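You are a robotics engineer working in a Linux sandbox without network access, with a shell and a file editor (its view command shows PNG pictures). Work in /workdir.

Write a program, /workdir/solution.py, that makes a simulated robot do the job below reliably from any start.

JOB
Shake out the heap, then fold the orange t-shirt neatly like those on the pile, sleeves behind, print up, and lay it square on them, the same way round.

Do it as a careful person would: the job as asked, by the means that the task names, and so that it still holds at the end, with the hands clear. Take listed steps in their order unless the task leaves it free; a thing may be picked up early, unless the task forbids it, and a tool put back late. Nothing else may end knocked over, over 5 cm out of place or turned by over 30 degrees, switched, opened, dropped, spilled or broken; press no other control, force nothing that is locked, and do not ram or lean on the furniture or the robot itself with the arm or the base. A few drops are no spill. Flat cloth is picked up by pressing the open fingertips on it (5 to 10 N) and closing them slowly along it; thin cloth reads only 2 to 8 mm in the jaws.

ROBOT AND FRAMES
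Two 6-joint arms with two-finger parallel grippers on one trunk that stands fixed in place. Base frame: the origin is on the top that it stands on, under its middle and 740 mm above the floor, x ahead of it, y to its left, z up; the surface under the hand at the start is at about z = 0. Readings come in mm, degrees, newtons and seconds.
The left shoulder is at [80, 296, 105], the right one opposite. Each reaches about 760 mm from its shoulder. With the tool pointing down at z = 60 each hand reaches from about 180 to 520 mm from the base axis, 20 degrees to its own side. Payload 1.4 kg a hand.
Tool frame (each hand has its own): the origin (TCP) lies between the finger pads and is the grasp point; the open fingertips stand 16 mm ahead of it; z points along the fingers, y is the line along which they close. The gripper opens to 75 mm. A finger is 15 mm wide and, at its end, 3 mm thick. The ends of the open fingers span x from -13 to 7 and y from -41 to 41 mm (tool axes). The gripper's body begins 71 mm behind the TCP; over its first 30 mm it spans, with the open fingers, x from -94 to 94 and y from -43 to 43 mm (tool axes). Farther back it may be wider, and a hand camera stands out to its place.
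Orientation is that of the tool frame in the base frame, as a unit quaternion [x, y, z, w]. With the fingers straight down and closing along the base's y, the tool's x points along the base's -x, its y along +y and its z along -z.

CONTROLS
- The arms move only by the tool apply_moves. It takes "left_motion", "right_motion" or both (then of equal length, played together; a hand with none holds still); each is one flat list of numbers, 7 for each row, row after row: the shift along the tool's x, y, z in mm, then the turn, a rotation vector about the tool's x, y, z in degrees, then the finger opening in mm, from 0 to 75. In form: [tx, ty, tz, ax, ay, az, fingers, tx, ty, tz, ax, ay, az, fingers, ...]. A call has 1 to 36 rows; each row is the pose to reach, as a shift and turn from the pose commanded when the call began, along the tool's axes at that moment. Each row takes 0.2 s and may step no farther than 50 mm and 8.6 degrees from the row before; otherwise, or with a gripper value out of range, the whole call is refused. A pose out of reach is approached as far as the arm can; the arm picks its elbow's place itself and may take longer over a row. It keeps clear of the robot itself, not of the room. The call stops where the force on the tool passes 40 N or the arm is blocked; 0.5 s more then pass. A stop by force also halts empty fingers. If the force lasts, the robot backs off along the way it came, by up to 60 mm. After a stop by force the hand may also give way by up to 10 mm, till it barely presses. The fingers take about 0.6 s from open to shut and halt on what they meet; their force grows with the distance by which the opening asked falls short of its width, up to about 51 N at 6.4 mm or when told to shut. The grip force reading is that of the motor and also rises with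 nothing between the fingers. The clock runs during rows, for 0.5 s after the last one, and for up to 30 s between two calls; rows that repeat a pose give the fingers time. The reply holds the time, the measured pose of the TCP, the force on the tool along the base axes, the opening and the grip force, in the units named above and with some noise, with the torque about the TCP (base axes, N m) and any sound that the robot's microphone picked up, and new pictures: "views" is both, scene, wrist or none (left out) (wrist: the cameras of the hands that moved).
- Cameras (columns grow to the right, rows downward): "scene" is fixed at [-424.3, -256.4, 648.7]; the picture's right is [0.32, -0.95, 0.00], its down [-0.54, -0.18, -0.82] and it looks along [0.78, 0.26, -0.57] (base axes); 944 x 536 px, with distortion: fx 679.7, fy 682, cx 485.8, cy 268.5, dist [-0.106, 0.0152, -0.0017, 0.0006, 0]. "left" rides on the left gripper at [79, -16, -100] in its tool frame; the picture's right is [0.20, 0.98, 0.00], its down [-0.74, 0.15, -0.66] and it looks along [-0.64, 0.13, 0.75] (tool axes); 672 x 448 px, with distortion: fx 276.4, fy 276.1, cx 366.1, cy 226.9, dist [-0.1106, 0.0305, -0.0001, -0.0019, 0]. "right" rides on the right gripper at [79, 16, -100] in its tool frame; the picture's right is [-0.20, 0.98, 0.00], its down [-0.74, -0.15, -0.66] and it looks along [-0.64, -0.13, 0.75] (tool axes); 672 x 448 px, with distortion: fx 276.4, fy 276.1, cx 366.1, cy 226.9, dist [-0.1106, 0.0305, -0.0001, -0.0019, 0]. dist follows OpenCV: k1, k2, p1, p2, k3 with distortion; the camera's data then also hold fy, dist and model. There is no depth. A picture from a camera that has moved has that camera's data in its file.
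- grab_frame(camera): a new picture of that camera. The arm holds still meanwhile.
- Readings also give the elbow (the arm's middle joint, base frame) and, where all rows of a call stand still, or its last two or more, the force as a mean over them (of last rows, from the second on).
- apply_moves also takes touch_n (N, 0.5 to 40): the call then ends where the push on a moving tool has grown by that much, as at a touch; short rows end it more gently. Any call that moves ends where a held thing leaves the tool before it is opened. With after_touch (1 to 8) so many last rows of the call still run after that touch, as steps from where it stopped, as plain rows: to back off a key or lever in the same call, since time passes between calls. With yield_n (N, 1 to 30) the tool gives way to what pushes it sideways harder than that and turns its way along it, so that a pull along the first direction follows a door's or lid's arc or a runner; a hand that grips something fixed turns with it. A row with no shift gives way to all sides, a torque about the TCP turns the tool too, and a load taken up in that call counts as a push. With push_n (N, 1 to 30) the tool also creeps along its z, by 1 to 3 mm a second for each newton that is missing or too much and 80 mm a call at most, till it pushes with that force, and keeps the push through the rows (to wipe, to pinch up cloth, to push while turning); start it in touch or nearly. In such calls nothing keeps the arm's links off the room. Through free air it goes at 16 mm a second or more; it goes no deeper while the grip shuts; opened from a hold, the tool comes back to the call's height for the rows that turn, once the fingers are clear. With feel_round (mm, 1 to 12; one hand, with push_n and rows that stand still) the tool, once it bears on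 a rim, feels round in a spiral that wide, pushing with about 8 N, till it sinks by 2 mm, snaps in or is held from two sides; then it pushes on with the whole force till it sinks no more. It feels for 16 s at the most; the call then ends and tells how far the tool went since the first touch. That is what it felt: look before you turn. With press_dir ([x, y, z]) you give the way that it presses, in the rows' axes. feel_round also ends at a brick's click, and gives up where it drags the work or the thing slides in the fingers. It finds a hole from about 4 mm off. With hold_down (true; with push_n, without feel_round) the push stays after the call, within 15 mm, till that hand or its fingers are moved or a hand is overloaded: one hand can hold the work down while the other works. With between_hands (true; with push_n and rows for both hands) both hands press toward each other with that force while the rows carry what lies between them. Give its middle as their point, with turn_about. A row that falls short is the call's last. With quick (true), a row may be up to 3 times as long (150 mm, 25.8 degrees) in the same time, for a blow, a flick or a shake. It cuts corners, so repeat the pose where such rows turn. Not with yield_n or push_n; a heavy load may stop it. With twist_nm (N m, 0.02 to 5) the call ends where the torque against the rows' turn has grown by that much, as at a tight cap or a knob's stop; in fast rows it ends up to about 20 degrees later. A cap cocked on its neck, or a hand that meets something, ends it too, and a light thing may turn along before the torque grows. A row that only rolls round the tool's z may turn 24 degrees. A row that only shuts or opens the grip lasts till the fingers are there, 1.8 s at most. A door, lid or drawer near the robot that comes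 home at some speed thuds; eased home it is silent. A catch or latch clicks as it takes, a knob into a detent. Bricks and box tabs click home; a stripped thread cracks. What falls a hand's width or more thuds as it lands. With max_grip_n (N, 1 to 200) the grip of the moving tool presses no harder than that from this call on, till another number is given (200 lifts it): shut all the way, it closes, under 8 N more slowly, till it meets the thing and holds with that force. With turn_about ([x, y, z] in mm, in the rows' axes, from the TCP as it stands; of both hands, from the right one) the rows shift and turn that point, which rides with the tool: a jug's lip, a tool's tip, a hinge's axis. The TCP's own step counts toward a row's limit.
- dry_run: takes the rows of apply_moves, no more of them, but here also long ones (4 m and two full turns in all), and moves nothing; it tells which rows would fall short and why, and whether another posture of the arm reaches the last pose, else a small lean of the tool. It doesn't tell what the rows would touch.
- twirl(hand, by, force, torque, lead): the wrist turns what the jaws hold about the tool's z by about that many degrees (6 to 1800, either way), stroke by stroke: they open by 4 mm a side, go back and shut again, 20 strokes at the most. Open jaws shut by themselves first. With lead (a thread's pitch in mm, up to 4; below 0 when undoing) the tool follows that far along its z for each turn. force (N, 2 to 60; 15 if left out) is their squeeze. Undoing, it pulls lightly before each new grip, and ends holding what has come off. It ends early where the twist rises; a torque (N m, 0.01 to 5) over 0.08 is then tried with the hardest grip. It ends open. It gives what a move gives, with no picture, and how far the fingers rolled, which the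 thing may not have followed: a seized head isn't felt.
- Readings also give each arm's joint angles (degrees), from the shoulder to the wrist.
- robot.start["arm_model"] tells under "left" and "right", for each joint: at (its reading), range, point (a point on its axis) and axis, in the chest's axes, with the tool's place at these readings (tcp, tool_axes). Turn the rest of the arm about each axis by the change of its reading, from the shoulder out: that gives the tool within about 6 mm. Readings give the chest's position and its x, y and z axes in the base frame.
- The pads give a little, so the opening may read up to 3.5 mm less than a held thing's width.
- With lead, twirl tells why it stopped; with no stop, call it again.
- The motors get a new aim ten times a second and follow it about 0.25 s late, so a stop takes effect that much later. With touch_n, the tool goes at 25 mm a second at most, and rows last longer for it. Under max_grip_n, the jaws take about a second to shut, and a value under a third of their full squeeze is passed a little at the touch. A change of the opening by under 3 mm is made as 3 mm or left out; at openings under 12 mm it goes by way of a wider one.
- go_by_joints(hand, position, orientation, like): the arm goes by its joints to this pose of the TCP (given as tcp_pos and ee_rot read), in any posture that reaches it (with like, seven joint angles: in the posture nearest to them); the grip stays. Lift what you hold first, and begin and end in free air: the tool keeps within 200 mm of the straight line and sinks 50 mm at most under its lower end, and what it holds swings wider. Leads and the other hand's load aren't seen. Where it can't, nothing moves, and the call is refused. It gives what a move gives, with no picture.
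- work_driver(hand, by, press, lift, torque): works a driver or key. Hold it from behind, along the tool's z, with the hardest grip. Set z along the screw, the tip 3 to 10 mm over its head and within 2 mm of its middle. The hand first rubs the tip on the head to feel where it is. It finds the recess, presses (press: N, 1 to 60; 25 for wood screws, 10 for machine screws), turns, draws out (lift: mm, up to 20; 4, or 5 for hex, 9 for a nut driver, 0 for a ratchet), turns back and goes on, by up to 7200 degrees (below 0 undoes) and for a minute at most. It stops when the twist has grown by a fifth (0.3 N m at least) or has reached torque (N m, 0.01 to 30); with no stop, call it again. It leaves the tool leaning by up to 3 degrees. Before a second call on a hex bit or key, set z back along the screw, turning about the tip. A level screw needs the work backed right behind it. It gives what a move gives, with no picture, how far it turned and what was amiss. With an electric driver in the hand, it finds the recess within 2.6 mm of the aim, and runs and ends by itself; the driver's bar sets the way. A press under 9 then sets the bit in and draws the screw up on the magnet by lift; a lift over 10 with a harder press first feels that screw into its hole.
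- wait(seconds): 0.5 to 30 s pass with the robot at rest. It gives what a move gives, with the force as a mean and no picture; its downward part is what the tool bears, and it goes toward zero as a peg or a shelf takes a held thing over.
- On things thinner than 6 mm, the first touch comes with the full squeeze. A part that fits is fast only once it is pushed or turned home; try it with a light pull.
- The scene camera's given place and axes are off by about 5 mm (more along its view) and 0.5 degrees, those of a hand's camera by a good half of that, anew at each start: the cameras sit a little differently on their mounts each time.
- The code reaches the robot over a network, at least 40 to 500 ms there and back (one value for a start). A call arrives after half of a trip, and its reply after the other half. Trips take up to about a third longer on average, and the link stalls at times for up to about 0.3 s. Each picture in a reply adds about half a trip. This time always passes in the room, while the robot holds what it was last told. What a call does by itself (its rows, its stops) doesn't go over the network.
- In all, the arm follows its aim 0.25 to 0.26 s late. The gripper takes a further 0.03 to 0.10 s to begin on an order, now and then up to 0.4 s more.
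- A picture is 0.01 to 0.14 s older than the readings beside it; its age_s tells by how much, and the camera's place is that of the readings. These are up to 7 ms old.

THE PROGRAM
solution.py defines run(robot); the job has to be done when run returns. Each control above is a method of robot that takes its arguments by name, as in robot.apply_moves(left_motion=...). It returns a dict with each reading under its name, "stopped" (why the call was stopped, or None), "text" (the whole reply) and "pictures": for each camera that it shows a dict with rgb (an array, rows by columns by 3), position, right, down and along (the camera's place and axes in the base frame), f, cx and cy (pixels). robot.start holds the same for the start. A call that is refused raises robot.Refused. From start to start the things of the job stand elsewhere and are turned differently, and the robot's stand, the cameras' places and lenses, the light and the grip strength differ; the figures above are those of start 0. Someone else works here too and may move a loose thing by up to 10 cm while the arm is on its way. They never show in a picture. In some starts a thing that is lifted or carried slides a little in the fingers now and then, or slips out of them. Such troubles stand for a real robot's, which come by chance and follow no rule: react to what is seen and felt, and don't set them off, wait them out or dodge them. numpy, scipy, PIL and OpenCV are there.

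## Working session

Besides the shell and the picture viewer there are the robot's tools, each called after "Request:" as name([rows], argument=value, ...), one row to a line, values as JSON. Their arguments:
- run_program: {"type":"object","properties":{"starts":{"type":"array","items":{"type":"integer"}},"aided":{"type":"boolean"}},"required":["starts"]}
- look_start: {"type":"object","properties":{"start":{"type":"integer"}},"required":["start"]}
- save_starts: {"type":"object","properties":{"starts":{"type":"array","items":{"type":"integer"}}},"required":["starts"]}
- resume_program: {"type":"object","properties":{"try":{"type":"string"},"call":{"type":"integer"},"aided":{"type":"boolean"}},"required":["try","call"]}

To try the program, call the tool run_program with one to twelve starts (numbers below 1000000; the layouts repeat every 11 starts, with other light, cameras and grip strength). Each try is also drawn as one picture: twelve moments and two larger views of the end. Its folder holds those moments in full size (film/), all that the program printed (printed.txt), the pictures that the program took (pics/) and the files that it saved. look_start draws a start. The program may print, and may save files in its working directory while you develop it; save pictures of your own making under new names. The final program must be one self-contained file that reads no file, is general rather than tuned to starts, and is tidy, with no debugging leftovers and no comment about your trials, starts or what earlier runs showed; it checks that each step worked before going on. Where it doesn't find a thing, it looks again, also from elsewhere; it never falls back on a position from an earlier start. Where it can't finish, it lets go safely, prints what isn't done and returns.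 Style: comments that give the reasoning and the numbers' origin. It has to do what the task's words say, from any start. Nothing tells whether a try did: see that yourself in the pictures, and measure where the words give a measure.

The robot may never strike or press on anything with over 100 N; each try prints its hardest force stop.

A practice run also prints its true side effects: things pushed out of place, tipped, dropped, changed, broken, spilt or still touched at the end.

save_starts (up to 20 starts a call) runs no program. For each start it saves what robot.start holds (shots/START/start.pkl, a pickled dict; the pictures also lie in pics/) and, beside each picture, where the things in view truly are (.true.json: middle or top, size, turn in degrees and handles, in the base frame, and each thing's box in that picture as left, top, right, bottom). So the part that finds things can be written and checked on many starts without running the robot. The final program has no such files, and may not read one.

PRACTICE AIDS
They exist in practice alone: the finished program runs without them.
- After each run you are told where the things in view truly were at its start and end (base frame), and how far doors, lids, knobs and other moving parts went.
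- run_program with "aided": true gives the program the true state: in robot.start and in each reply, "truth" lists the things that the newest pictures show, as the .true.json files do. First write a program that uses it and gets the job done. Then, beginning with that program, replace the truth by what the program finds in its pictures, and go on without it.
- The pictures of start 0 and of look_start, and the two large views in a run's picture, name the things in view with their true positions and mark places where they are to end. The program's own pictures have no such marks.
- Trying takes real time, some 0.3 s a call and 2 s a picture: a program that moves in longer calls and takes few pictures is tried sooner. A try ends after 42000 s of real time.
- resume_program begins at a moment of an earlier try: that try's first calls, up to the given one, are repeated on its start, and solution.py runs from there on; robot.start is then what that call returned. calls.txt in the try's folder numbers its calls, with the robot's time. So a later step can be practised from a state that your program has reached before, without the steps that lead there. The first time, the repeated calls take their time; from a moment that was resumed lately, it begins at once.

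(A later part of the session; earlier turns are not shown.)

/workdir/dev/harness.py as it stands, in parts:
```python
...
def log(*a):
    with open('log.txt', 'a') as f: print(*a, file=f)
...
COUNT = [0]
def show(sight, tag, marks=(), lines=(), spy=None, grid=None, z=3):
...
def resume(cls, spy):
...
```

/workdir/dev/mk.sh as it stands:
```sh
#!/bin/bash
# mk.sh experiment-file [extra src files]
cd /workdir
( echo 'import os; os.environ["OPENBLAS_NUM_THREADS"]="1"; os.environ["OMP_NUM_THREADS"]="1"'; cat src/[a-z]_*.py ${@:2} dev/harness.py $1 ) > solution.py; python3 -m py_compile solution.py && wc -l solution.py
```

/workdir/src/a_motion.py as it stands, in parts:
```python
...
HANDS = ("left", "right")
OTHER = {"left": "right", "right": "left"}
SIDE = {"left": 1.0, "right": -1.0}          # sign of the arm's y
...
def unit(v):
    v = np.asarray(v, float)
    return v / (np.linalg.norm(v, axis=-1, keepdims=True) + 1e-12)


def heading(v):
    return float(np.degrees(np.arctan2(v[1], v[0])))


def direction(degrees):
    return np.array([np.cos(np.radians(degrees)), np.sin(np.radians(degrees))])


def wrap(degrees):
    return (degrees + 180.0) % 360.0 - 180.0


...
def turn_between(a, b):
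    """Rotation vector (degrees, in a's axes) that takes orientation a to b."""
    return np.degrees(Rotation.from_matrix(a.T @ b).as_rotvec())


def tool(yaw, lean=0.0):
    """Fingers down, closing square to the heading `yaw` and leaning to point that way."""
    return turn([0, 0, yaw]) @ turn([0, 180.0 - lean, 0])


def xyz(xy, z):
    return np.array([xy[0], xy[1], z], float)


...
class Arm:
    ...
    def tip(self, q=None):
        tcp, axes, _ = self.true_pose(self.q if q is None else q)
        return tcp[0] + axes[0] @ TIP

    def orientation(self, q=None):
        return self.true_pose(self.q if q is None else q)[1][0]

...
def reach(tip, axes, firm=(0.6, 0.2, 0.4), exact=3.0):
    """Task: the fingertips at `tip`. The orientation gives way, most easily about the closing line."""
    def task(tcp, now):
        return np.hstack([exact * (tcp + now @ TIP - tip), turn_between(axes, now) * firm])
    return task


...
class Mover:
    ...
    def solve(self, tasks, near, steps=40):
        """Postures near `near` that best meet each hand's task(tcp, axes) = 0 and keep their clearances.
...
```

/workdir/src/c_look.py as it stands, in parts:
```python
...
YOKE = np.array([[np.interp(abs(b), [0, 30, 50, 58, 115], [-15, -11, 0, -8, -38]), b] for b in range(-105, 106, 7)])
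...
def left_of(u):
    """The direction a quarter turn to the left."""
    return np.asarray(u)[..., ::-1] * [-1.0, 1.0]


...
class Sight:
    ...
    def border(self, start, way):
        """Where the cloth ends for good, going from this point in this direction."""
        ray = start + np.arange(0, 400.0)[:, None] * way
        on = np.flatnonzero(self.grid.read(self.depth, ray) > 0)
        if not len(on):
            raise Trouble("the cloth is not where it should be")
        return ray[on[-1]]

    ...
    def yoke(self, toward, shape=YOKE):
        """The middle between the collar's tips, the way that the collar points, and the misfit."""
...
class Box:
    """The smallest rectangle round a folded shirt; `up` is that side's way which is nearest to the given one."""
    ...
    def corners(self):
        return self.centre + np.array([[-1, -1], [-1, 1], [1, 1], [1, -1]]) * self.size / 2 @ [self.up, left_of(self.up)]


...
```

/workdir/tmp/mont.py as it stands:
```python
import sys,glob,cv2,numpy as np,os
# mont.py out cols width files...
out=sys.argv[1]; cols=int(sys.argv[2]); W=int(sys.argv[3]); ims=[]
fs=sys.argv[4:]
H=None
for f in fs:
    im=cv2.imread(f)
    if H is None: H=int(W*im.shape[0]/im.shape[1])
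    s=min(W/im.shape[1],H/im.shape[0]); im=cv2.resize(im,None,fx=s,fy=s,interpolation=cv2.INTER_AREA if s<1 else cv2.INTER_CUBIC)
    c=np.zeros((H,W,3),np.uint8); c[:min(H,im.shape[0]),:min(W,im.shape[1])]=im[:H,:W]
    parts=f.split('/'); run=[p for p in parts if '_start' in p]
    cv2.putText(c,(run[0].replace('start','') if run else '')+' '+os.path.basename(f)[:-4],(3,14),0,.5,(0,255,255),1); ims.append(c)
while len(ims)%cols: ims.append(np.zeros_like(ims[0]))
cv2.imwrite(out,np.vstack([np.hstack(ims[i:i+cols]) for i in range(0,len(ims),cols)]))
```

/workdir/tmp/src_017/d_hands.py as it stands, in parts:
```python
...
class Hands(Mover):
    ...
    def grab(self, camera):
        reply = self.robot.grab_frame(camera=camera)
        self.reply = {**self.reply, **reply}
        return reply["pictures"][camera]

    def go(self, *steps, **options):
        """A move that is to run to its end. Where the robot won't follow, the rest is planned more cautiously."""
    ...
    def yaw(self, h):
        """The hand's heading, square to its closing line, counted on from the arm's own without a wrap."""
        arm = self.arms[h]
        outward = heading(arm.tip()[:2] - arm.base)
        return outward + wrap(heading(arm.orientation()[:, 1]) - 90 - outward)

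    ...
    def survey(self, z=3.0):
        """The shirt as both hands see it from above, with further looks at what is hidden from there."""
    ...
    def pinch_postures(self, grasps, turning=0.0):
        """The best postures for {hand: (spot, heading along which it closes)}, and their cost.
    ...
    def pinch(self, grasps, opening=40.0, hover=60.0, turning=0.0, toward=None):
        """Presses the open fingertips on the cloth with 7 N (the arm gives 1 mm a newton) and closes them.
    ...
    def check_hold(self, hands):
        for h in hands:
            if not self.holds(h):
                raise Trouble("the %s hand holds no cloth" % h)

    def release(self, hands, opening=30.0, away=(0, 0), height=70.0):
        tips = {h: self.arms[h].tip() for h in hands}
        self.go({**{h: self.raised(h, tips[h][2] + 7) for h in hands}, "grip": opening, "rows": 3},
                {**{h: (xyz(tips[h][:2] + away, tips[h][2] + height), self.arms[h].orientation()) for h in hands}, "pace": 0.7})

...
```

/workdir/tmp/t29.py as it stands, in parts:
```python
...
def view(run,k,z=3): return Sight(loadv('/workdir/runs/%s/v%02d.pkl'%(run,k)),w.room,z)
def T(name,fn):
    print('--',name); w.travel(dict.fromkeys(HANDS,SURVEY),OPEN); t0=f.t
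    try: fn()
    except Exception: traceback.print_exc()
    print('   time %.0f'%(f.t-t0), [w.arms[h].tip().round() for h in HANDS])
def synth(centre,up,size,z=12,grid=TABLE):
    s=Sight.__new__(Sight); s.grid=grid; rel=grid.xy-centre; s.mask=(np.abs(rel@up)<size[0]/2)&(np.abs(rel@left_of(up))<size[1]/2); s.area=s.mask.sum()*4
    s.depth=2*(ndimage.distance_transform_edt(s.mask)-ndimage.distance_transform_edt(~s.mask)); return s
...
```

```bash
cd /workdir; cat tmp/fake.py tmp/lv.py tmp/t29.py; cp dev/state/*.pkl /tmp/ 2>/dev/null; mkdir -p dev/state018; cp dev/state/*.pkl dev/state018/; cp dev/state017/*.pkl dev/state/; ls dev/state
```

```text
# a kinematic stand-in for the robot, to catch programming errors and to look at planned paths
import pickle,numpy as np
from scipy.spatial.transform import Rotation as Rot
class Fake:
    class Refused(Exception): pass
    def __init__(s,ns,st=0):
        s.ns=ns; s.start=pickle.load(open(f'/workdir/shots/{st}/start.pkl','rb')); s.r=dict(s.start); s.r.pop('truth',None)
        s.arms={h:ns['Arm'](h,s.start,ns['Room']()) for h in ns['HANDS']}; s.q={h:a.zero.copy() for h,a in s.arms.items()}
        s.cmd={h:a.commanded for h,a in s.arms.items()}; s.t=0; s.worst=(1e9,)
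    def ik(s,h,p,R):
        a=s.arms[h]; q=s.q[h].copy(); probe=np.vstack([np.zeros(6),.02*np.eye(6)])
        for _ in range(30):
            t,A,_=a.read_pose(q+probe); m=np.hstack([t-p,3*s.ns['turn_between'](R,A)])
            if np.abs(m[0]).max()<.05: break
            J=(m[1:]-m[0])/.02; d=np.linalg.solve(J@J.T+.01*np.eye(6),-J@m[0]); q=np.clip(q+d*min(1,15/np.abs(d).max()),a.limits[:,0]-2,a.limits[:,1]+2)
        if np.abs(m[0]).max()>3: print('  IK miss',h,m[0].round(1),q.round())
        s.q[h]=q
    def reply(s):
        for h,a in s.arms.items():
            t,A,_=a.read_pose(s.q[h]); s.r[h+'_tcp_pos']=list(t[0]); s.r[h+'_ee_rot']=list(Rot.from_matrix(A[0]).as_quat()); s.r[h+'_joint angles']=list(np.insert(s.q[h],2,0))
        s.r['stopped']=None; s.r['text']=''; s.r['time']=s.t; return dict(s.r)
    def go_by_joints(s,**k): return s.reply()
    def grab_frame(s,camera): return s.reply()
    def wait(s,seconds): return s.reply()
    def apply_moves(s,**k):
        T={h:np.reshape(k[h+'_motion'],(-1,7)) for h in s.arms if h+'_motion' in k}; n=len(next(iter(T.values()))); base=dict(s.cmd); lim=3 if k.get('quick') else 1
        for i in range(n):
            for h,t in T.items():
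                p=base[h][0]+base[h][1]@t[i,:3]; R=base[h][1]@s.ns['turn'](t[i,3:6])
                if np.linalg.norm(p-s.cmd[h][0])>50*lim or np.linalg.norm(s.ns['turn_between'](s.cmd[h][1],R))>8.6*lim or not 0<=t[i,6]<=75: raise s.Refused('row %d %s'%(i,t[i]))
                s.cmd[h]=(p,R); s.ik(h,p,R); s.r[h+'_opening']=max(t[i,6],3)
            for h in T:
                a=s.arms[h]; a.room=s.room if hasattr(s,'room') else a.room; o=s.arms[s.ns['OTHER'][h]].balls(s.q[s.ns['OTHER'][h]])[None,:,:3]
                c=a.crowding(s.q[h][None],a.true_pose(s.q[h])[2],a.read_pose(s.q[h])[2],o)[0]
                if c.max()>6: print('  crowd',h,'row',i,'of',n,round(c.max()),'idx',c.argmax(),a.tip(s.q[h]).round())
        s.t+=.2*n+.5; return s.reply()
import os,time,sys,glob,re,ast; ns={}
exec(open('/workdir/solution.py').read(),ns); globals().update(ns)
def loadv(path):
    out=[]
    for d in pickle.load(open(path,'rb')):
        p=Picture.__new__(Picture); p.__dict__.update(d); p.rgb=cv2.imdecode(d['rgb'],1); p.free=cv2.imdecode(d['free'],0); out.append(p)
    return out
def room_of(run):
    r=Room(); m=re.search(r'calib \S+ (\S+) (\S+) (\S+)',open(run+'/log.txt').read())
    r.far,r.left,r.right=map(float,m.groups()) if m else (444,460,-740); return r
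def truths(run):
    out={}; t=None
    for l in open(run+'/log.txt'):
        if '   truth' in l:
            try: t=ast.literal_eval(l[l.index('{'):])
            except Exception: pass
        m=re.match(r'\s+view (\d+) (\S+)',l)
        if m: out[int(m.group(1))]=(m.group(2),t)
    return out
from lv import *
from fake import Fake
open('log.txt','w'); f=Fake(ns); spy=Spy(f); w=Spreader(spy); w.room.far=445; w.room.left=462; w.room.right=-740; f.room=w.room; t=time.time()
ns['show']=lambda *a,**k: None
ns['hanging']=lambda *a,**k: None
ns['side_shot']=lambda *a,**k: None
def view(run,k,z=3): return Sight(loadv('/workdir/runs/%s/v%02d.pkl'%(run,k)),w.room,z)
def T(name,fn):
    print('--',name); w.travel(dict.fromkeys(HANDS,SURVEY),OPEN); t0=f.t
    try: fn()
    except Exception: traceback.print_exc()
    print('   time %.0f'%(f.t-t0), [w.arms[h].tip().round() for h in HANDS])
def synth(centre,up,size,z=12,grid=TABLE):
    s=Sight.__new__(Sight); s.grid=grid; rel=grid.xy-centre; s.mask=(np.abs(rel@up)<size[0]/2)&(np.abs(rel@left_of(up))<size[1]/2); s.area=s.mask.sum()*4
    s.depth=2*(ndimage.distance_transform_edt(s.mask)-ndimage.distance_transform_edt(~s.mask)); return s
if __name__=='__main__':
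  for r,k in ((2,4),(13,5),(3,7),(7,7)):
    s=view('016_start%d'%r,k); fl=Flat(s); T('side %s'%fl.face_up,lambda: w.lay_crosswise(fl,-84 if fl.face_up else 128))
  s=view('012_start15',6,6); fl=Flat(s); print(fl.open,fl.face_up); T('fold1 again',lambda: w.lay_crosswise(fl,-84))
  for v in ('t',''): T('fold2',lambda: second_fold(w,s,spy,v))
  s=view('012_start15',7,8)
  for v in 'LH': T('half',lambda: half_fold(w,s,spy,v)); print([w.arms[h].orientation()[:,2].round(2) for h in HANDS])
  s=synth(np.array([295,-190.]),direction(90),(200,175)); pk=Packet(s,direction(90))
  for x,y,a in [(179,-508,-22),(134,-521,14),(220,-482,2),(80,-512,14),(214,-496,21)]:
    T('tow %d %d %d'%(x,y,a),lambda: tow(w,s,pk,np.array([x,y*1.]),direction(a),[180],41,55,40,spy,.9))
    cen=np.array([x,y*1.]); g=Grid((x - 220, x + 220), (y - 220, y + 280), 2.0)
    for off,da in (((10,-25),-10),((15,25),10),((25,0),0)):
        s2=synth(cen+off,direction(a+da),(200,175),grid=g); T('nudge',lambda: nudge(w,s2,Packet(s2,direction(a)),cen,direction(a),spy))
0.pkl
1.pkl
10.pkl
11.pkl
13.pkl
15.pkl
2.pkl
26.pkl
3.pkl
4.pkl
5.pkl
6.pkl
7.pkl
8.pkl
9.pkl
```

```bash
cd /workdir; cat > dev/e13.py <<'E'
LIMIT = 1e9
class Strip:
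    """`at` counts down from the collar's tips and in from the far edge"""
    def __init__(self, sight, up):
        out = left_of(up) * np.sign(left_of(up)[0]); along = sight.outline @ up
        edge = np.array([sight.border(sight.centre + (t - sight.centre @ up) * up, out) for t in np.linspace(along.min() + 30, along.max() - 70, 12)])
        slope, offset = np.polyfit(edge @ up, edge @ out, 1)
        self.up = unit(up + slope * out); self.inward = -left_of(self.up) * np.sign(left_of(up)[0])
        self.top, way, self.misfit = sight.yoke(self.up, YOKE[np.abs(YOKE[:, 1]) <= 70])
        self.half = (self.top - offset * out) @ self.inward; self.origin = self.top - self.half * self.inward
        self.length = (self.top - sight.border(self.top - 200 * self.up, -self.up)) @ self.up
        self.widths = [(sight.border(self.at(t, 40), self.inward) - self.origin) @ self.inward for t in (60, 100, 140, 200, 280, self.length - 30)]
        log('strip half %.0f length %.0f misfit %.1f way %.0f' % (self.half, self.length, self.misfit, heading(way) - heading(self.up)), np.round(self.widths))
    def at(self, down, across): return self.origin - down * self.up + across * self.inward
class Brace:
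    def __init__(self, hands, closings=None):
        self.hands = hands
        left, right = (hands.arms[h].tip()[:2] for h in HANDS)
        self.centre, self.span, self.z = (left + right) / 2, np.linalg.norm(left - right), 0.0
        self.heading = 90 + wrap(heading(left - right) - 90)
        self.skew = {h: hands.yaw(h) - self.heading for h in HANDS}
        self.q = {h: hands.arms[h].q for h in HANDS}; self.worst = 0
    def to(self, centre, z, along=None, pace=.6, span=None):
        a, b = np.r_[self.centre, self.z, self.heading, self.span], np.r_[centre, z, self.heading if along is None else along, span or self.span]
        steps = []
        for x, y, z, along, span in np.linspace(a, b, 1 + int(np.ceil(max(np.linalg.norm((b - a)[:3]) / 85, abs(b - a)[3] / 24, .1))))[1:]:
            self.q, cost = self.hands.solve({h: reach(xyz([x, y] + SIDE[h] * span / 2 * direction(along), z), tool(along + self.skew[h]), (.4, .2, .3)) for h in HANDS}, self.q)
            steps.append({**self.q, 'straight': True, 'pace': pace}); self.worst = max(self.worst, cost)
            log('    ', np.round([x, y, z, along]), 'cost %.0f' % cost, *[(round(float(np.linalg.norm(self.hands.arms[h].tip(self.q[h]) - xyz([x, y] + SIDE[h] * span / 2 * direction(along), z))), 1), np.round(turn_between(tool(along + self.skew[h]), self.hands.arms[h].orientation(self.q[h])))) for h in HANDS])
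        self.centre, self.z, self.heading, self.span = b[:2], b[2], b[3], b[4]
        return steps
def shots(w, spy, tag):
    for c in ('scene', 'left', 'right'): cv2.imwrite('h%02d_%s_%s.jpg' % (COUNT[0], tag, c[0]), w.grab(c)['rgb'][..., ::-1])
def across_grasps(w, far, near, n, far_hand, near_turn=0):
    """n points from far to near"""
    gs = {far_hand: (far, heading(n)), OTHER[far_hand]: (near, heading(n) + near_turn)}
    return {h: gs[h] for h in HANDS}
def half_fold(w, s, spy, up, end_y, far_hand, D=205):
    st = Strip(s, up); u, n = st.up, st.inward
    mid = st.at(D, 80); far, near = s.border(mid, -n) + 12 * n, s.border(mid, n) - 12 * n
    gs = across_grasps(w, far, near, n, far_hand); log('cost', w.pinch_postures(gs)[1])
    show(s, 'strip', [far, near], spy=spy); w.pinch(gs, opening=40)
    b = Brace(w); along = 0 if far_hand == 'left' else 180; end = np.array([295., end_y]); up = np.array([0, np.sign(up[1])])
    w.go(*b.to(b.centre, 60, span=b.span + 4), *b.to((b.centre + end + 290 * up) / 2, 235, along), *b.to(end + 290 * up, 235)); w.check_hold(HANDS); shots(w, spy, 'hang')
    w.go(*b.to(end + 180 * up, 165, pace=.55)); shots(w, spy, 'touch')
    w.go(*b.to(end + 40 * up, 50, pace=.55), *b.to(end, 14, pace=.5)); w.check_hold(HANDS); w.release(HANDS, 30)
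def carry(w, s, spy, up, goal, goal_heading, top, near_turn=45):
    box = Box(s, up); u = box.up; n = left_of(u) * -np.sign(left_of(u)[0]); log('packet', box.centre, heading(u), box.size, box.fill)
    turning = wrap(goal_heading - heading(u)); far_hand = 'left' if turning > 0 else 'right'
    mid = box.centre + (box.size[0] / 2 - 48) * u; far, near = s.border(mid, -n) + 12 * n, s.border(mid, n) - 12 * n
    gs = across_grasps(w, far, near, n, far_hand, near_turn * np.sign(turning)); log('cost', w.pinch_postures(gs, turning)[1])
    show(s, 'packet', [far, near], [box.corners()], spy=spy, z=12); w.pinch(gs, opening=44, turning=turning)
    b = Brace(w); c = direction(goal_heading); end = goal + (box.size[0] / 2 - 48) * c; along = b.heading + turning; hang = box.size[0] - 48
    start = end - (hang + 5) * c
    w.go(*b.to(b.centre - 20 * u, 60, span=b.span + 4), *b.to(b.centre - 80 * u, hang + 25)); w.check_hold(HANDS); shots(w, spy, 'lift')
    w.go(*b.to((b.centre + start) / 2 + [30, 0], hang + top + 40, (b.heading + along) / 2), *b.to(start, hang + top + 25, along), {'hold': HANDS, 'rows': 2}); w.check_hold(HANDS); shots(w, spy, 'over')
    w.go(*b.to(start + 10 * c, hang + top - 5, pace=.4), *b.to(end - 15 * c, top + 40, pace=.5), *b.to(end, top + 16, pace=.4)); w.check_hold(HANDS); w.release(HANDS, 30)
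def experiment(spy):
    w = resume(Pusher, spy)
    half_fold(w, w.survey(8), spy, direction(90), -150, 'right')
    carry(w, w.survey(12), spy, direction(90), np.array([280., 60]), 0, 0)
    s = w.survey(12); box = Box(s, direction(0)); log('packet', box.centre, heading(box.up), box.size, box.fill); show(s, 'end', [], [box.corners()], spy=spy, z=12); shots(w, spy, 'end')
E
dev/mk.sh dev/e13.py; cd tmp; cat > t33.py <<'E'
from t29 import *
ns['shots']=lambda *a,**k: None
ns['log']=print
s=view('017_start5',5,8)
T('half',lambda: half_fold(w,s,spy,direction(90),-150,'right'))
def syn(c,up,size):
    s=synth(np.array(c,float),up,size); return s
for nt in (0,45,90):
  T('carry %d'%nt,lambda: carry(w,syn((295,-55),direction(90),(195,175)),spy,direction(90),np.array([280.,60]),0,0,nt))
E
python3 t33.py 2>&1 | grep -v '^#' | sed 's/array//g'
```

```text
1416 solution.py
-- half
  crowd left row 0 of 14 9 idx 9 [299. 236. 109.]
  crowd right row 0 of 14 10 idx 9 [ 298. -237.  113.]
strip half 101 length 385 misfit 1.3 way 0 [176. 178. 179. 182. 186. 187.]
cost 396.89879542090046
  crowd right row 19 of 24 7 idx 13 [382.   9.  84.]
     [313.  32.  60. 181.] cost 89 (0.0, ([-11., -20.,   3.])) (0.1, ([  9., -31.,  -4.]))
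     [310.  50. 118. 181.] cost 82 (0.0, ([-10., -19.,   1.])) (0.1, ([  7., -33.,  -3.]))
     [307.  68. 177. 180.] cost 70 (0.0, ([ -7., -26.,  -1.])) (0.1, ([  8., -25.,  -3.]))
     [304.  86. 235. 180.] cost 78 (0.0, ([ -4., -20.,  -1.])) (0.0, ([  4., -37.,   1.]))
     [295. 140. 235. 180.] cost 105 (0.0, ([ -7., -23.,  -2.])) (0.0, ([  4., -43.,   1.]))
     [295.  85. 200. 180.] cost 75 (0.1, ([-14.,  -7.,   5.])) (0.0, ([  2., -31.,  -0.]))
     [295.  30. 165. 180.] cost 69 (0.1, ([ -8., -31.,   1.])) (0.1, ([  7., -16.,   2.]))
     [295. -17. 127. 180.] cost 75 (0.0, ([-12., -26.,   1.])) (0.1, ([ 10., -13.,   4.]))
     [295. -63.  88. 180.] cost 71 (0.1, ([-12., -23.,   2.])) (0.1, ([  9., -16.,  -1.]))
     [ 295. -110.   50.  180.] cost 45 (0.1, ([ -9., -11.,   1.])) (0.1, ([ 11., -14.,  -2.]))
     [ 295. -150.   14.  180.] cost 53 (0.1, ([-10., -11.,   3.])) (0.1, ([ 12., -14.,  -2.]))
   time 20 [([ 214., -149.,   81.]), ([ 375., -150.,   86.])]
-- carry 0
packet [295. -55.] 89.0 [198.9 178.9] 0.9693218162991709
cost 170.05633056551954
     [295. -24.  60. 179.] cost 30 (0.0, ([-7., -5.,  5.])) (0.1, ([  8., -14.,  -3.]))
     [294. -64. 118. 179.] cost 85 (0.1, ([ -9., -23.,   2.])) (0.1, ([ 11., -27.,  -0.]))
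     [ 293. -104.  176.  179.] cost 91 (0.1, ([ -7., -31.,   1.])) (0.1, ([ 11., -23.,  -2.]))
     [279. -63. 183. 157.] cost 33 (0.0, ([ -4., -21.,  -2.])) (0.0, ([  2., -17.,  -2.]))
     [264. -22. 191. 134.] cost 15 (0.0, ([-7., -7., -0.])) (0.0, ([  1., -12.,   0.]))
     [220.  19. 183. 112.] cost 11 (0.0, ([-7.,  2.,  0.])) (0.0, ([-1., -9., -0.]))
     [176.  60. 176.  90.] cost 66 (0.3, ([ -5.,  32., -13.])) (0.0, ([-3., -6., -0.]))
     [186.  60. 146.  90.] cost 1 (0.0, ([-1.,  4.,  0.])) (0.0, ([-1.,  2.,  0.]))
     [251.  60.  93.  90.] cost 7 (0.0, ([ 1.,  9., -7.])) (0.0, ([-1., -1.,  0.]))
     [316.  60.  40.  90.] cost 30 (0.0, ([  3.,  16., -13.])) (0.0, ([-3., -4.,  0.]))
     [331.  60.  16.  90.] cost 43 (0.0, ([ -2.,  19., -16.])) (0.0, ([ 0., -8., -1.]))
   time 29 [([331., 137.,  86.]), ([331., -17.,  86.])]
-- carry 45
packet [295. -55.] 89.0 [198.9 178.9] 0.9693218162991709
cost 182.40926573701367
     [295. -24.  60. 179.] cost 73 (0.0, ([ 2.,  3., -0.])) (0.0, ([  1., -42.,  -0.]))
     [294. -64. 118. 179.] cost 61 (0.0, ([ 8., 13.,  1.])) (0.0, ([  4., -32.,   0.]))
     [ 293. -104.  176.  179.] cost 69 (0.1, ([ 9., 14.,  4.])) (0.0, ([  4., -33.,   3.]))
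     [279. -63. 183. 157.] cost 30 (0.0, ([ 8.,  5., -4.])) (0.0, ([ -2., -20.,   0.]))
     [264. -22. 191. 134.] cost 15 (0.0, ([ 7., -6., -1.])) (0.0, ([ -2., -11.,   0.]))
     [220.  19. 183. 112.] cost 14 (0.0, ([  1., -11.,  -1.])) (0.0, ([-7., -4.,  1.]))
     [176.  60. 176.  90.] cost 17 (0.0, ([  1., -14.,  -0.])) (0.0, ([-6.,  8.,  1.]))
     [186.  60. 146.  90.] cost 13 (0.0, ([  1., -12.,  -0.])) (0.0, ([-1., 12.,  1.]))
     [251.  60.  93.  90.] cost 10 (0.0, ([  1., -11.,  -0.])) (0.0, ([-0., 11.,  0.]))
     [316.  60.  40.  90.] cost 16 (0.0, ([  6., -14.,  -3.])) (0.0, ([-2., -3., -1.]))
     [331.  60.  16.  90.] cost 16 (0.0, ([  5., -14.,  -2.])) (0.0, ([-4., -7.,  0.]))
   time 20 [([332., 137.,  86.]), ([331., -17.,  86.])]
-- carry 90
packet [295. -55.] 89.0 [198.9 178.9] 0.9693218162991709
cost 689.0930101773847
     [295. -23.  60. 179.] cost 58 (0.0, ([ 8., 11., -3.])) (0.0, ([  4., -31.,   0.]))
     [294. -63. 118. 179.] cost 62 (0.1, ([ 9., 11., -0.])) (0.1, ([  4., -31.,   3.]))
     [ 293. -103.  176.  179.] cost 70 (0.1, ([10., 15.,  2.])) (0.1, ([  5., -31.,   5.]))
     [279. -62. 183. 157.] cost 28 (0.0, ([ 9., -4., -8.])) (0.1, ([  3., -13.,  -2.]))
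     [264. -22. 191. 134.] cost 17 (0.0, ([ 8., -3., -1.])) (0.0, ([ -3., -11.,   1.]))
     [220.  19. 183. 112.] cost 15 (0.0, ([  1., -10.,  -1.])) (0.0, ([-8., -3.,  1.]))
     [176.  60. 176.  90.] cost 20 (0.0, ([ -1., -10.,  -2.])) (0.0, ([-8., 13.,  1.]))
     [186.  60. 146.  90.] cost 13 (0.0, ([  1., -13.,  -0.])) (0.0, ([-2., 12.,  1.]))
     [251.  60.  93.  90.] cost 10 (0.0, ([  1., -11.,  -0.])) (0.0, ([-0., 12.,  0.]))
     [316.  60.  40.  90.] cost 19 (0.0, ([  6., -16.,  -3.])) (0.0, ([-1., -4., -3.]))
     [331.  60.  16.  90.] cost 17 (0.0, ([  4., -16.,  -1.])) (0.0, ([-3., -8.,  1.]))
   time 21 [([332., 138.,  86.]), ([331., -18.,  86.])]
```

Request:
resume_program(try="017_start5", call=60, aided=true)

```text
start 5: the program ran to its end; ended at 197 s after 23 calls; force stops 0; side effects: none; picture: runs/019_start5/film.png
truly, at the start (base frame, mm): small orange t-shirt middle [169.0, -89.0, 22.0], its own corners (two of the hem, then the upper outer ends) [[147.0, -4.0, 2.0], [89.0, -75.0, 10.0], [89.0, -159.0, 15.0], [268.0, -50.0, 1.0]], the middle of its top edge [128.0, -191.0, 7.0], 24% lying open; folded blue t-shirt middle [220.0, -482.0, 30.0], turned -88.0 degrees; folded grey t-shirt middle [227.0, -488.0, 10.0], turned -90.0 degrees
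truly, at the end (base frame, mm): small orange t-shirt middle [295.0, -80.0, 12.0], its own corners (two of the hem, then the upper outer ends) [[185.0, -27.0, 2.0], [425.0, -95.0, 15.0], [410.0, -21.0, 2.0], [255.0, -20.0, 1.0]], the middle of its top edge [274.0, 42.0, 2.0], 45% lying open
<run_path>.Trouble: the hands can't get at the cloth there
```

```bash
cd /workdir; cut -c1-230 runs/019_start5/log.txt | tail -60; ls runs/019_start5; python3 tmp/mont.py tmp/m.jpg 3 640 runs/019_start5/h*.jpg runs/019_start5/v*.jpg
```

```text
#1 go_by 0 rows t=157.0 wall=1191 
#2 go_by 0 rows t=157.9 wall=1193 
#3 apply 1 rows t=158.9 wall=1196  | l [260. 128. 315.] F[ 0. -0. -0.] o75.0 g0 | r [ 260. -128.  315.] F[-0.  0. -0.] o74.8 g0
#4 wait 0 rows t=160.3 wall=1199 
#5   truth {'top_z': 25.0, 'own_corners': [[260.0, -154.0, 2.0], [384.0, -131.0, 2.0], [291.0, 141.0, 2.0], [307.0, 148.0, 3.0]], 'lies_open': 0.58, 'neck': [298.0, 224.0, 2.0]}
#6   truth {'top_z': 25.0, 'own_corners': [[260.0, -154.0, 2.0], [384.0, -131.0, 2.0], [291.0, 141.0, 2.0], [307.0, 148.0, 3.0]], 'lies_open': 0.58, 'neck': [298.0, 224.0, 2.0]}
strip half 102 length 384 misfit 1.3 way -1 [176. 179. 180. 183. 186. 188.]
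cost 403.3664826966849
  view 1 strip call 6 area 68424 unseen 0
#7 apply 24 rows t=167.7 wall=1216  | l [232.  49.  74.] F[ 0.  0. -0.] o40.0 g0 | r [384.  22.  76.] F[1. 1. 1.] o39.8 g0
#8 apply 4 rows t=169.4 wall=1229  | l [236.  44.  16.] F[ 0. -1.  6.] o40.0 g0 | r [391.  30.  28.] F[-2. -2.  4.] o39.8 g0
#9 apply 8 rows t=172.0 wall=1264  | l [241.  41.  17.] F[-0. -0.  3.] o4.0 g14 | r [387.  28.  28.] F[-0.  0.  1.] o3.0 g20
     [311.  31.  60. 181.] cost 97 (0.0, array([-15., -15.,   1.])) (0.1, array([  9., -30.,  -3.]))
     [309.  49. 118. 181.] cost 93 (0.1, array([-14., -14.,   3.])) (0.1, array([  7., -33.,  -4.]))
     [306.  67. 177. 180.] cost 88 (0.0, array([ -5., -32.,  -3.])) (0.0, array([  7., -29.,  -1.]))
     [303.  85. 235. 180.] cost 83 (0.0, array([ -6., -23.,  -1.])) (0.0, array([  4., -36.,   0.]))
     [295. 140. 235. 180.] cost 115 (0.0, array([-10., -25.,  -3.])) (0.0, array([  4., -42.,   1.]))
#10 apply 19 rows t=176.9 wall=1312  | l [216. 154. 247.] F[ 1. -1. -1.] o3.8 g14 | r [365. 129. 247.] F[-1. -0. -0.] o3.0 g18
#11   truth {'top_z': 255.0, 'own_corners': [[174.0, 103.0, 74.0], [389.0, 101.0, 81.0], [394.0, 134.0, 64.0], [239.0, 134.0, 99.0]], 'lies_open': 0.22, 'neck': [234.0, 174.0, 65.0]}
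#12   truth {'top_z': 255.0, 'own_corners': [[171.0, 114.0, 74.0], [391.0, 106.0, 82.0], [393.0, 142.0, 63.0], [236.0, 140.0, 96.0]], 'lies_open': 0.23, 'neck': [236.0, 192.0, 66.0]}
#13   truth {'top_z': 255.0, 'own_corners': [[175.0, 107.0, 73.0], [390.0, 107.0, 82.0], [392.0, 144.0, 62.0], [240.0, 137.0, 98.0]], 'lies_open': 0.22, 'neck': [234.0, 181.0, 65.0]}
     [295.  85. 200. 180.] cost 63 (0.0, array([ -8., -19.,   1.])) (0.0, array([  2., -30.,   0.]))
     [295.  30. 165. 180.] cost 69 (0.0, array([ -6., -32.,   2.])) (0.1, array([  7., -18.,  -2.]))
#14 apply 7 rows t=180.4 wall=1340  | l [218.  50. 174.] F[ 1. -1.  1.] o3.8 g14 | r [364.  28. 177.] F[-1. -1. -1.] o3.0 g18
#15   truth {'top_z': 181.0, 'own_corners': [[173.0, 5.0, 4.0], [392.0, -5.0, 25.0], [382.0, 36.0, 1.0], [237.0, 31.0, 23.0]], 'lies_open': 0.26, 'neck': [233.0, 95.0, 2.0]}
#16   truth {'top_z': 181.0, 'own_corners': [[173.0, 5.0, 4.0], [391.0, -5.0, 25.0], [382.0, 36.0, 1.0], [236.0, 31.0, 22.0]], 'lies_open': 0.25, 'neck': [233.0, 95.0, 2.0]}
#17   truth {'top_z': 181.0, 'own_corners': [[173.0, 5.0, 4.0], [390.0, -10.0, 25.0], [382.0, 36.0, 1.0], [234.0, 28.0, 23.0]], 'lies_open': 0.27, 'neck': [233.0, 95.0, 2.0]}
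     [295. -17. 127. 180.] cost 78 (0.0, array([ -7., -32.,  -0.])) (0.1, array([  8., -18.,   7.]))
     [295. -63.  88. 180.] cost 83 (0.1, array([-14., -23.,   2.])) (0.1, array([  8., -21.,  -1.]))
     [ 295. -110.   50.  180.] cost 56 (0.0, array([-12., -10.,   3.])) (0.1, array([ 11., -14.,  -2.]))
     [ 295. -150.   14.  180.] cost 81 (0.1, array([-12.,  -6.,  10.])) (0.1, array([  9., -28.,  -8.]))
#18 apply 14 rows t=185.7 wall=1412  | l [ 218. -132.   34.] F[0. 2. 0.] o3.8 g14 | r [ 369. -153.   33.] F[-1.  1.  3.] o3.0 g18
#19 apply 7 rows t=187.9 wall=1437  | l [ 214. -130.   92.] F[-0.  1. -1.] o30.0 g0 | r [ 370. -163.   92.] F[ 0.  1. -1.] o30.0 g0
#20 apply 27 rows t=194.3 wall=1446  | l [260. 128. 316.] F[1. 1. 1.] o75.0 g0 | r [ 261. -128.  313.] F[ 0.  2. -2.] o73.0 g0
#21 wait 0 rows t=195.6 wall=1449 
#22   truth {'top_z': 44.0, 'own_corners': [[185.0, -27.0, 2.0], [425.0, -95.0, 15.0], [410.0, -21.0, 2.0], [255.0, -20.0, 1.0]], 'lies_open': 0.45, 'neck': [274.0, 42.0, 2.0]}
#23   truth {'top_z': 44.0, 'own_corners': [[185.0, -27.0, 2.0], [425.0, -95.0, 15.0], [410.0, -21.0, 2.0], [255.0, -20.0, 1.0]], 'lies_open': 0.45, 'neck': [274.0, 42.0, 2.0]}
packet [305.1 -67.2] 87.0 [221.1 263.6] 0.8839576039563468
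cost 2725.7963863102395
  view 2 packet call 23 area 51508 unseen 0
Traceback (most recent call last):
  File "solution.py", line 1352, in run
    try: experiment(Spy(robot))
         ~~~~~~~~~~^^^^^^^^^^^^
  File "solution.py", line 1415, in experiment
    carry(w, w.survey(12), spy, direction(90), np.array([280., 60]), 0, 0)
    ~~~~~^^^^^^^^^^^^^^^^^^^^^^^^^^^^^^^^^^^^^^^^^^^^^^^^^^^^^^^^^^^^^^^^^
  File "solution.py", line 1406, in carry
    show(s, 'packet', [far, near], [box.corners()], spy=spy, z=12); w.pinch(gs, opening=44, turning=turning)
                                                                    ~~~~~~~^^^^^^^^^^^^^^^^^^^^^^^^^^^^^^^^^
  File "solution.py", line 841, in pinch
    raise Trouble("the hands can't get at the cloth there")
<run_path>.Trouble: the hands can't get at the cloth there

calls.txt
film
film.png
h01_hang_l.jpg
h01_hang_r.jpg
h01_hang_s.jpg
h01_touch_l.jpg
h01_touch_r.jpg
h01_touch_s.jpg
log.txt
pics
printed.txt
solution.py
v01.pkl
v01_strip.jpg
v02.pkl
v02_packet.jpg
```

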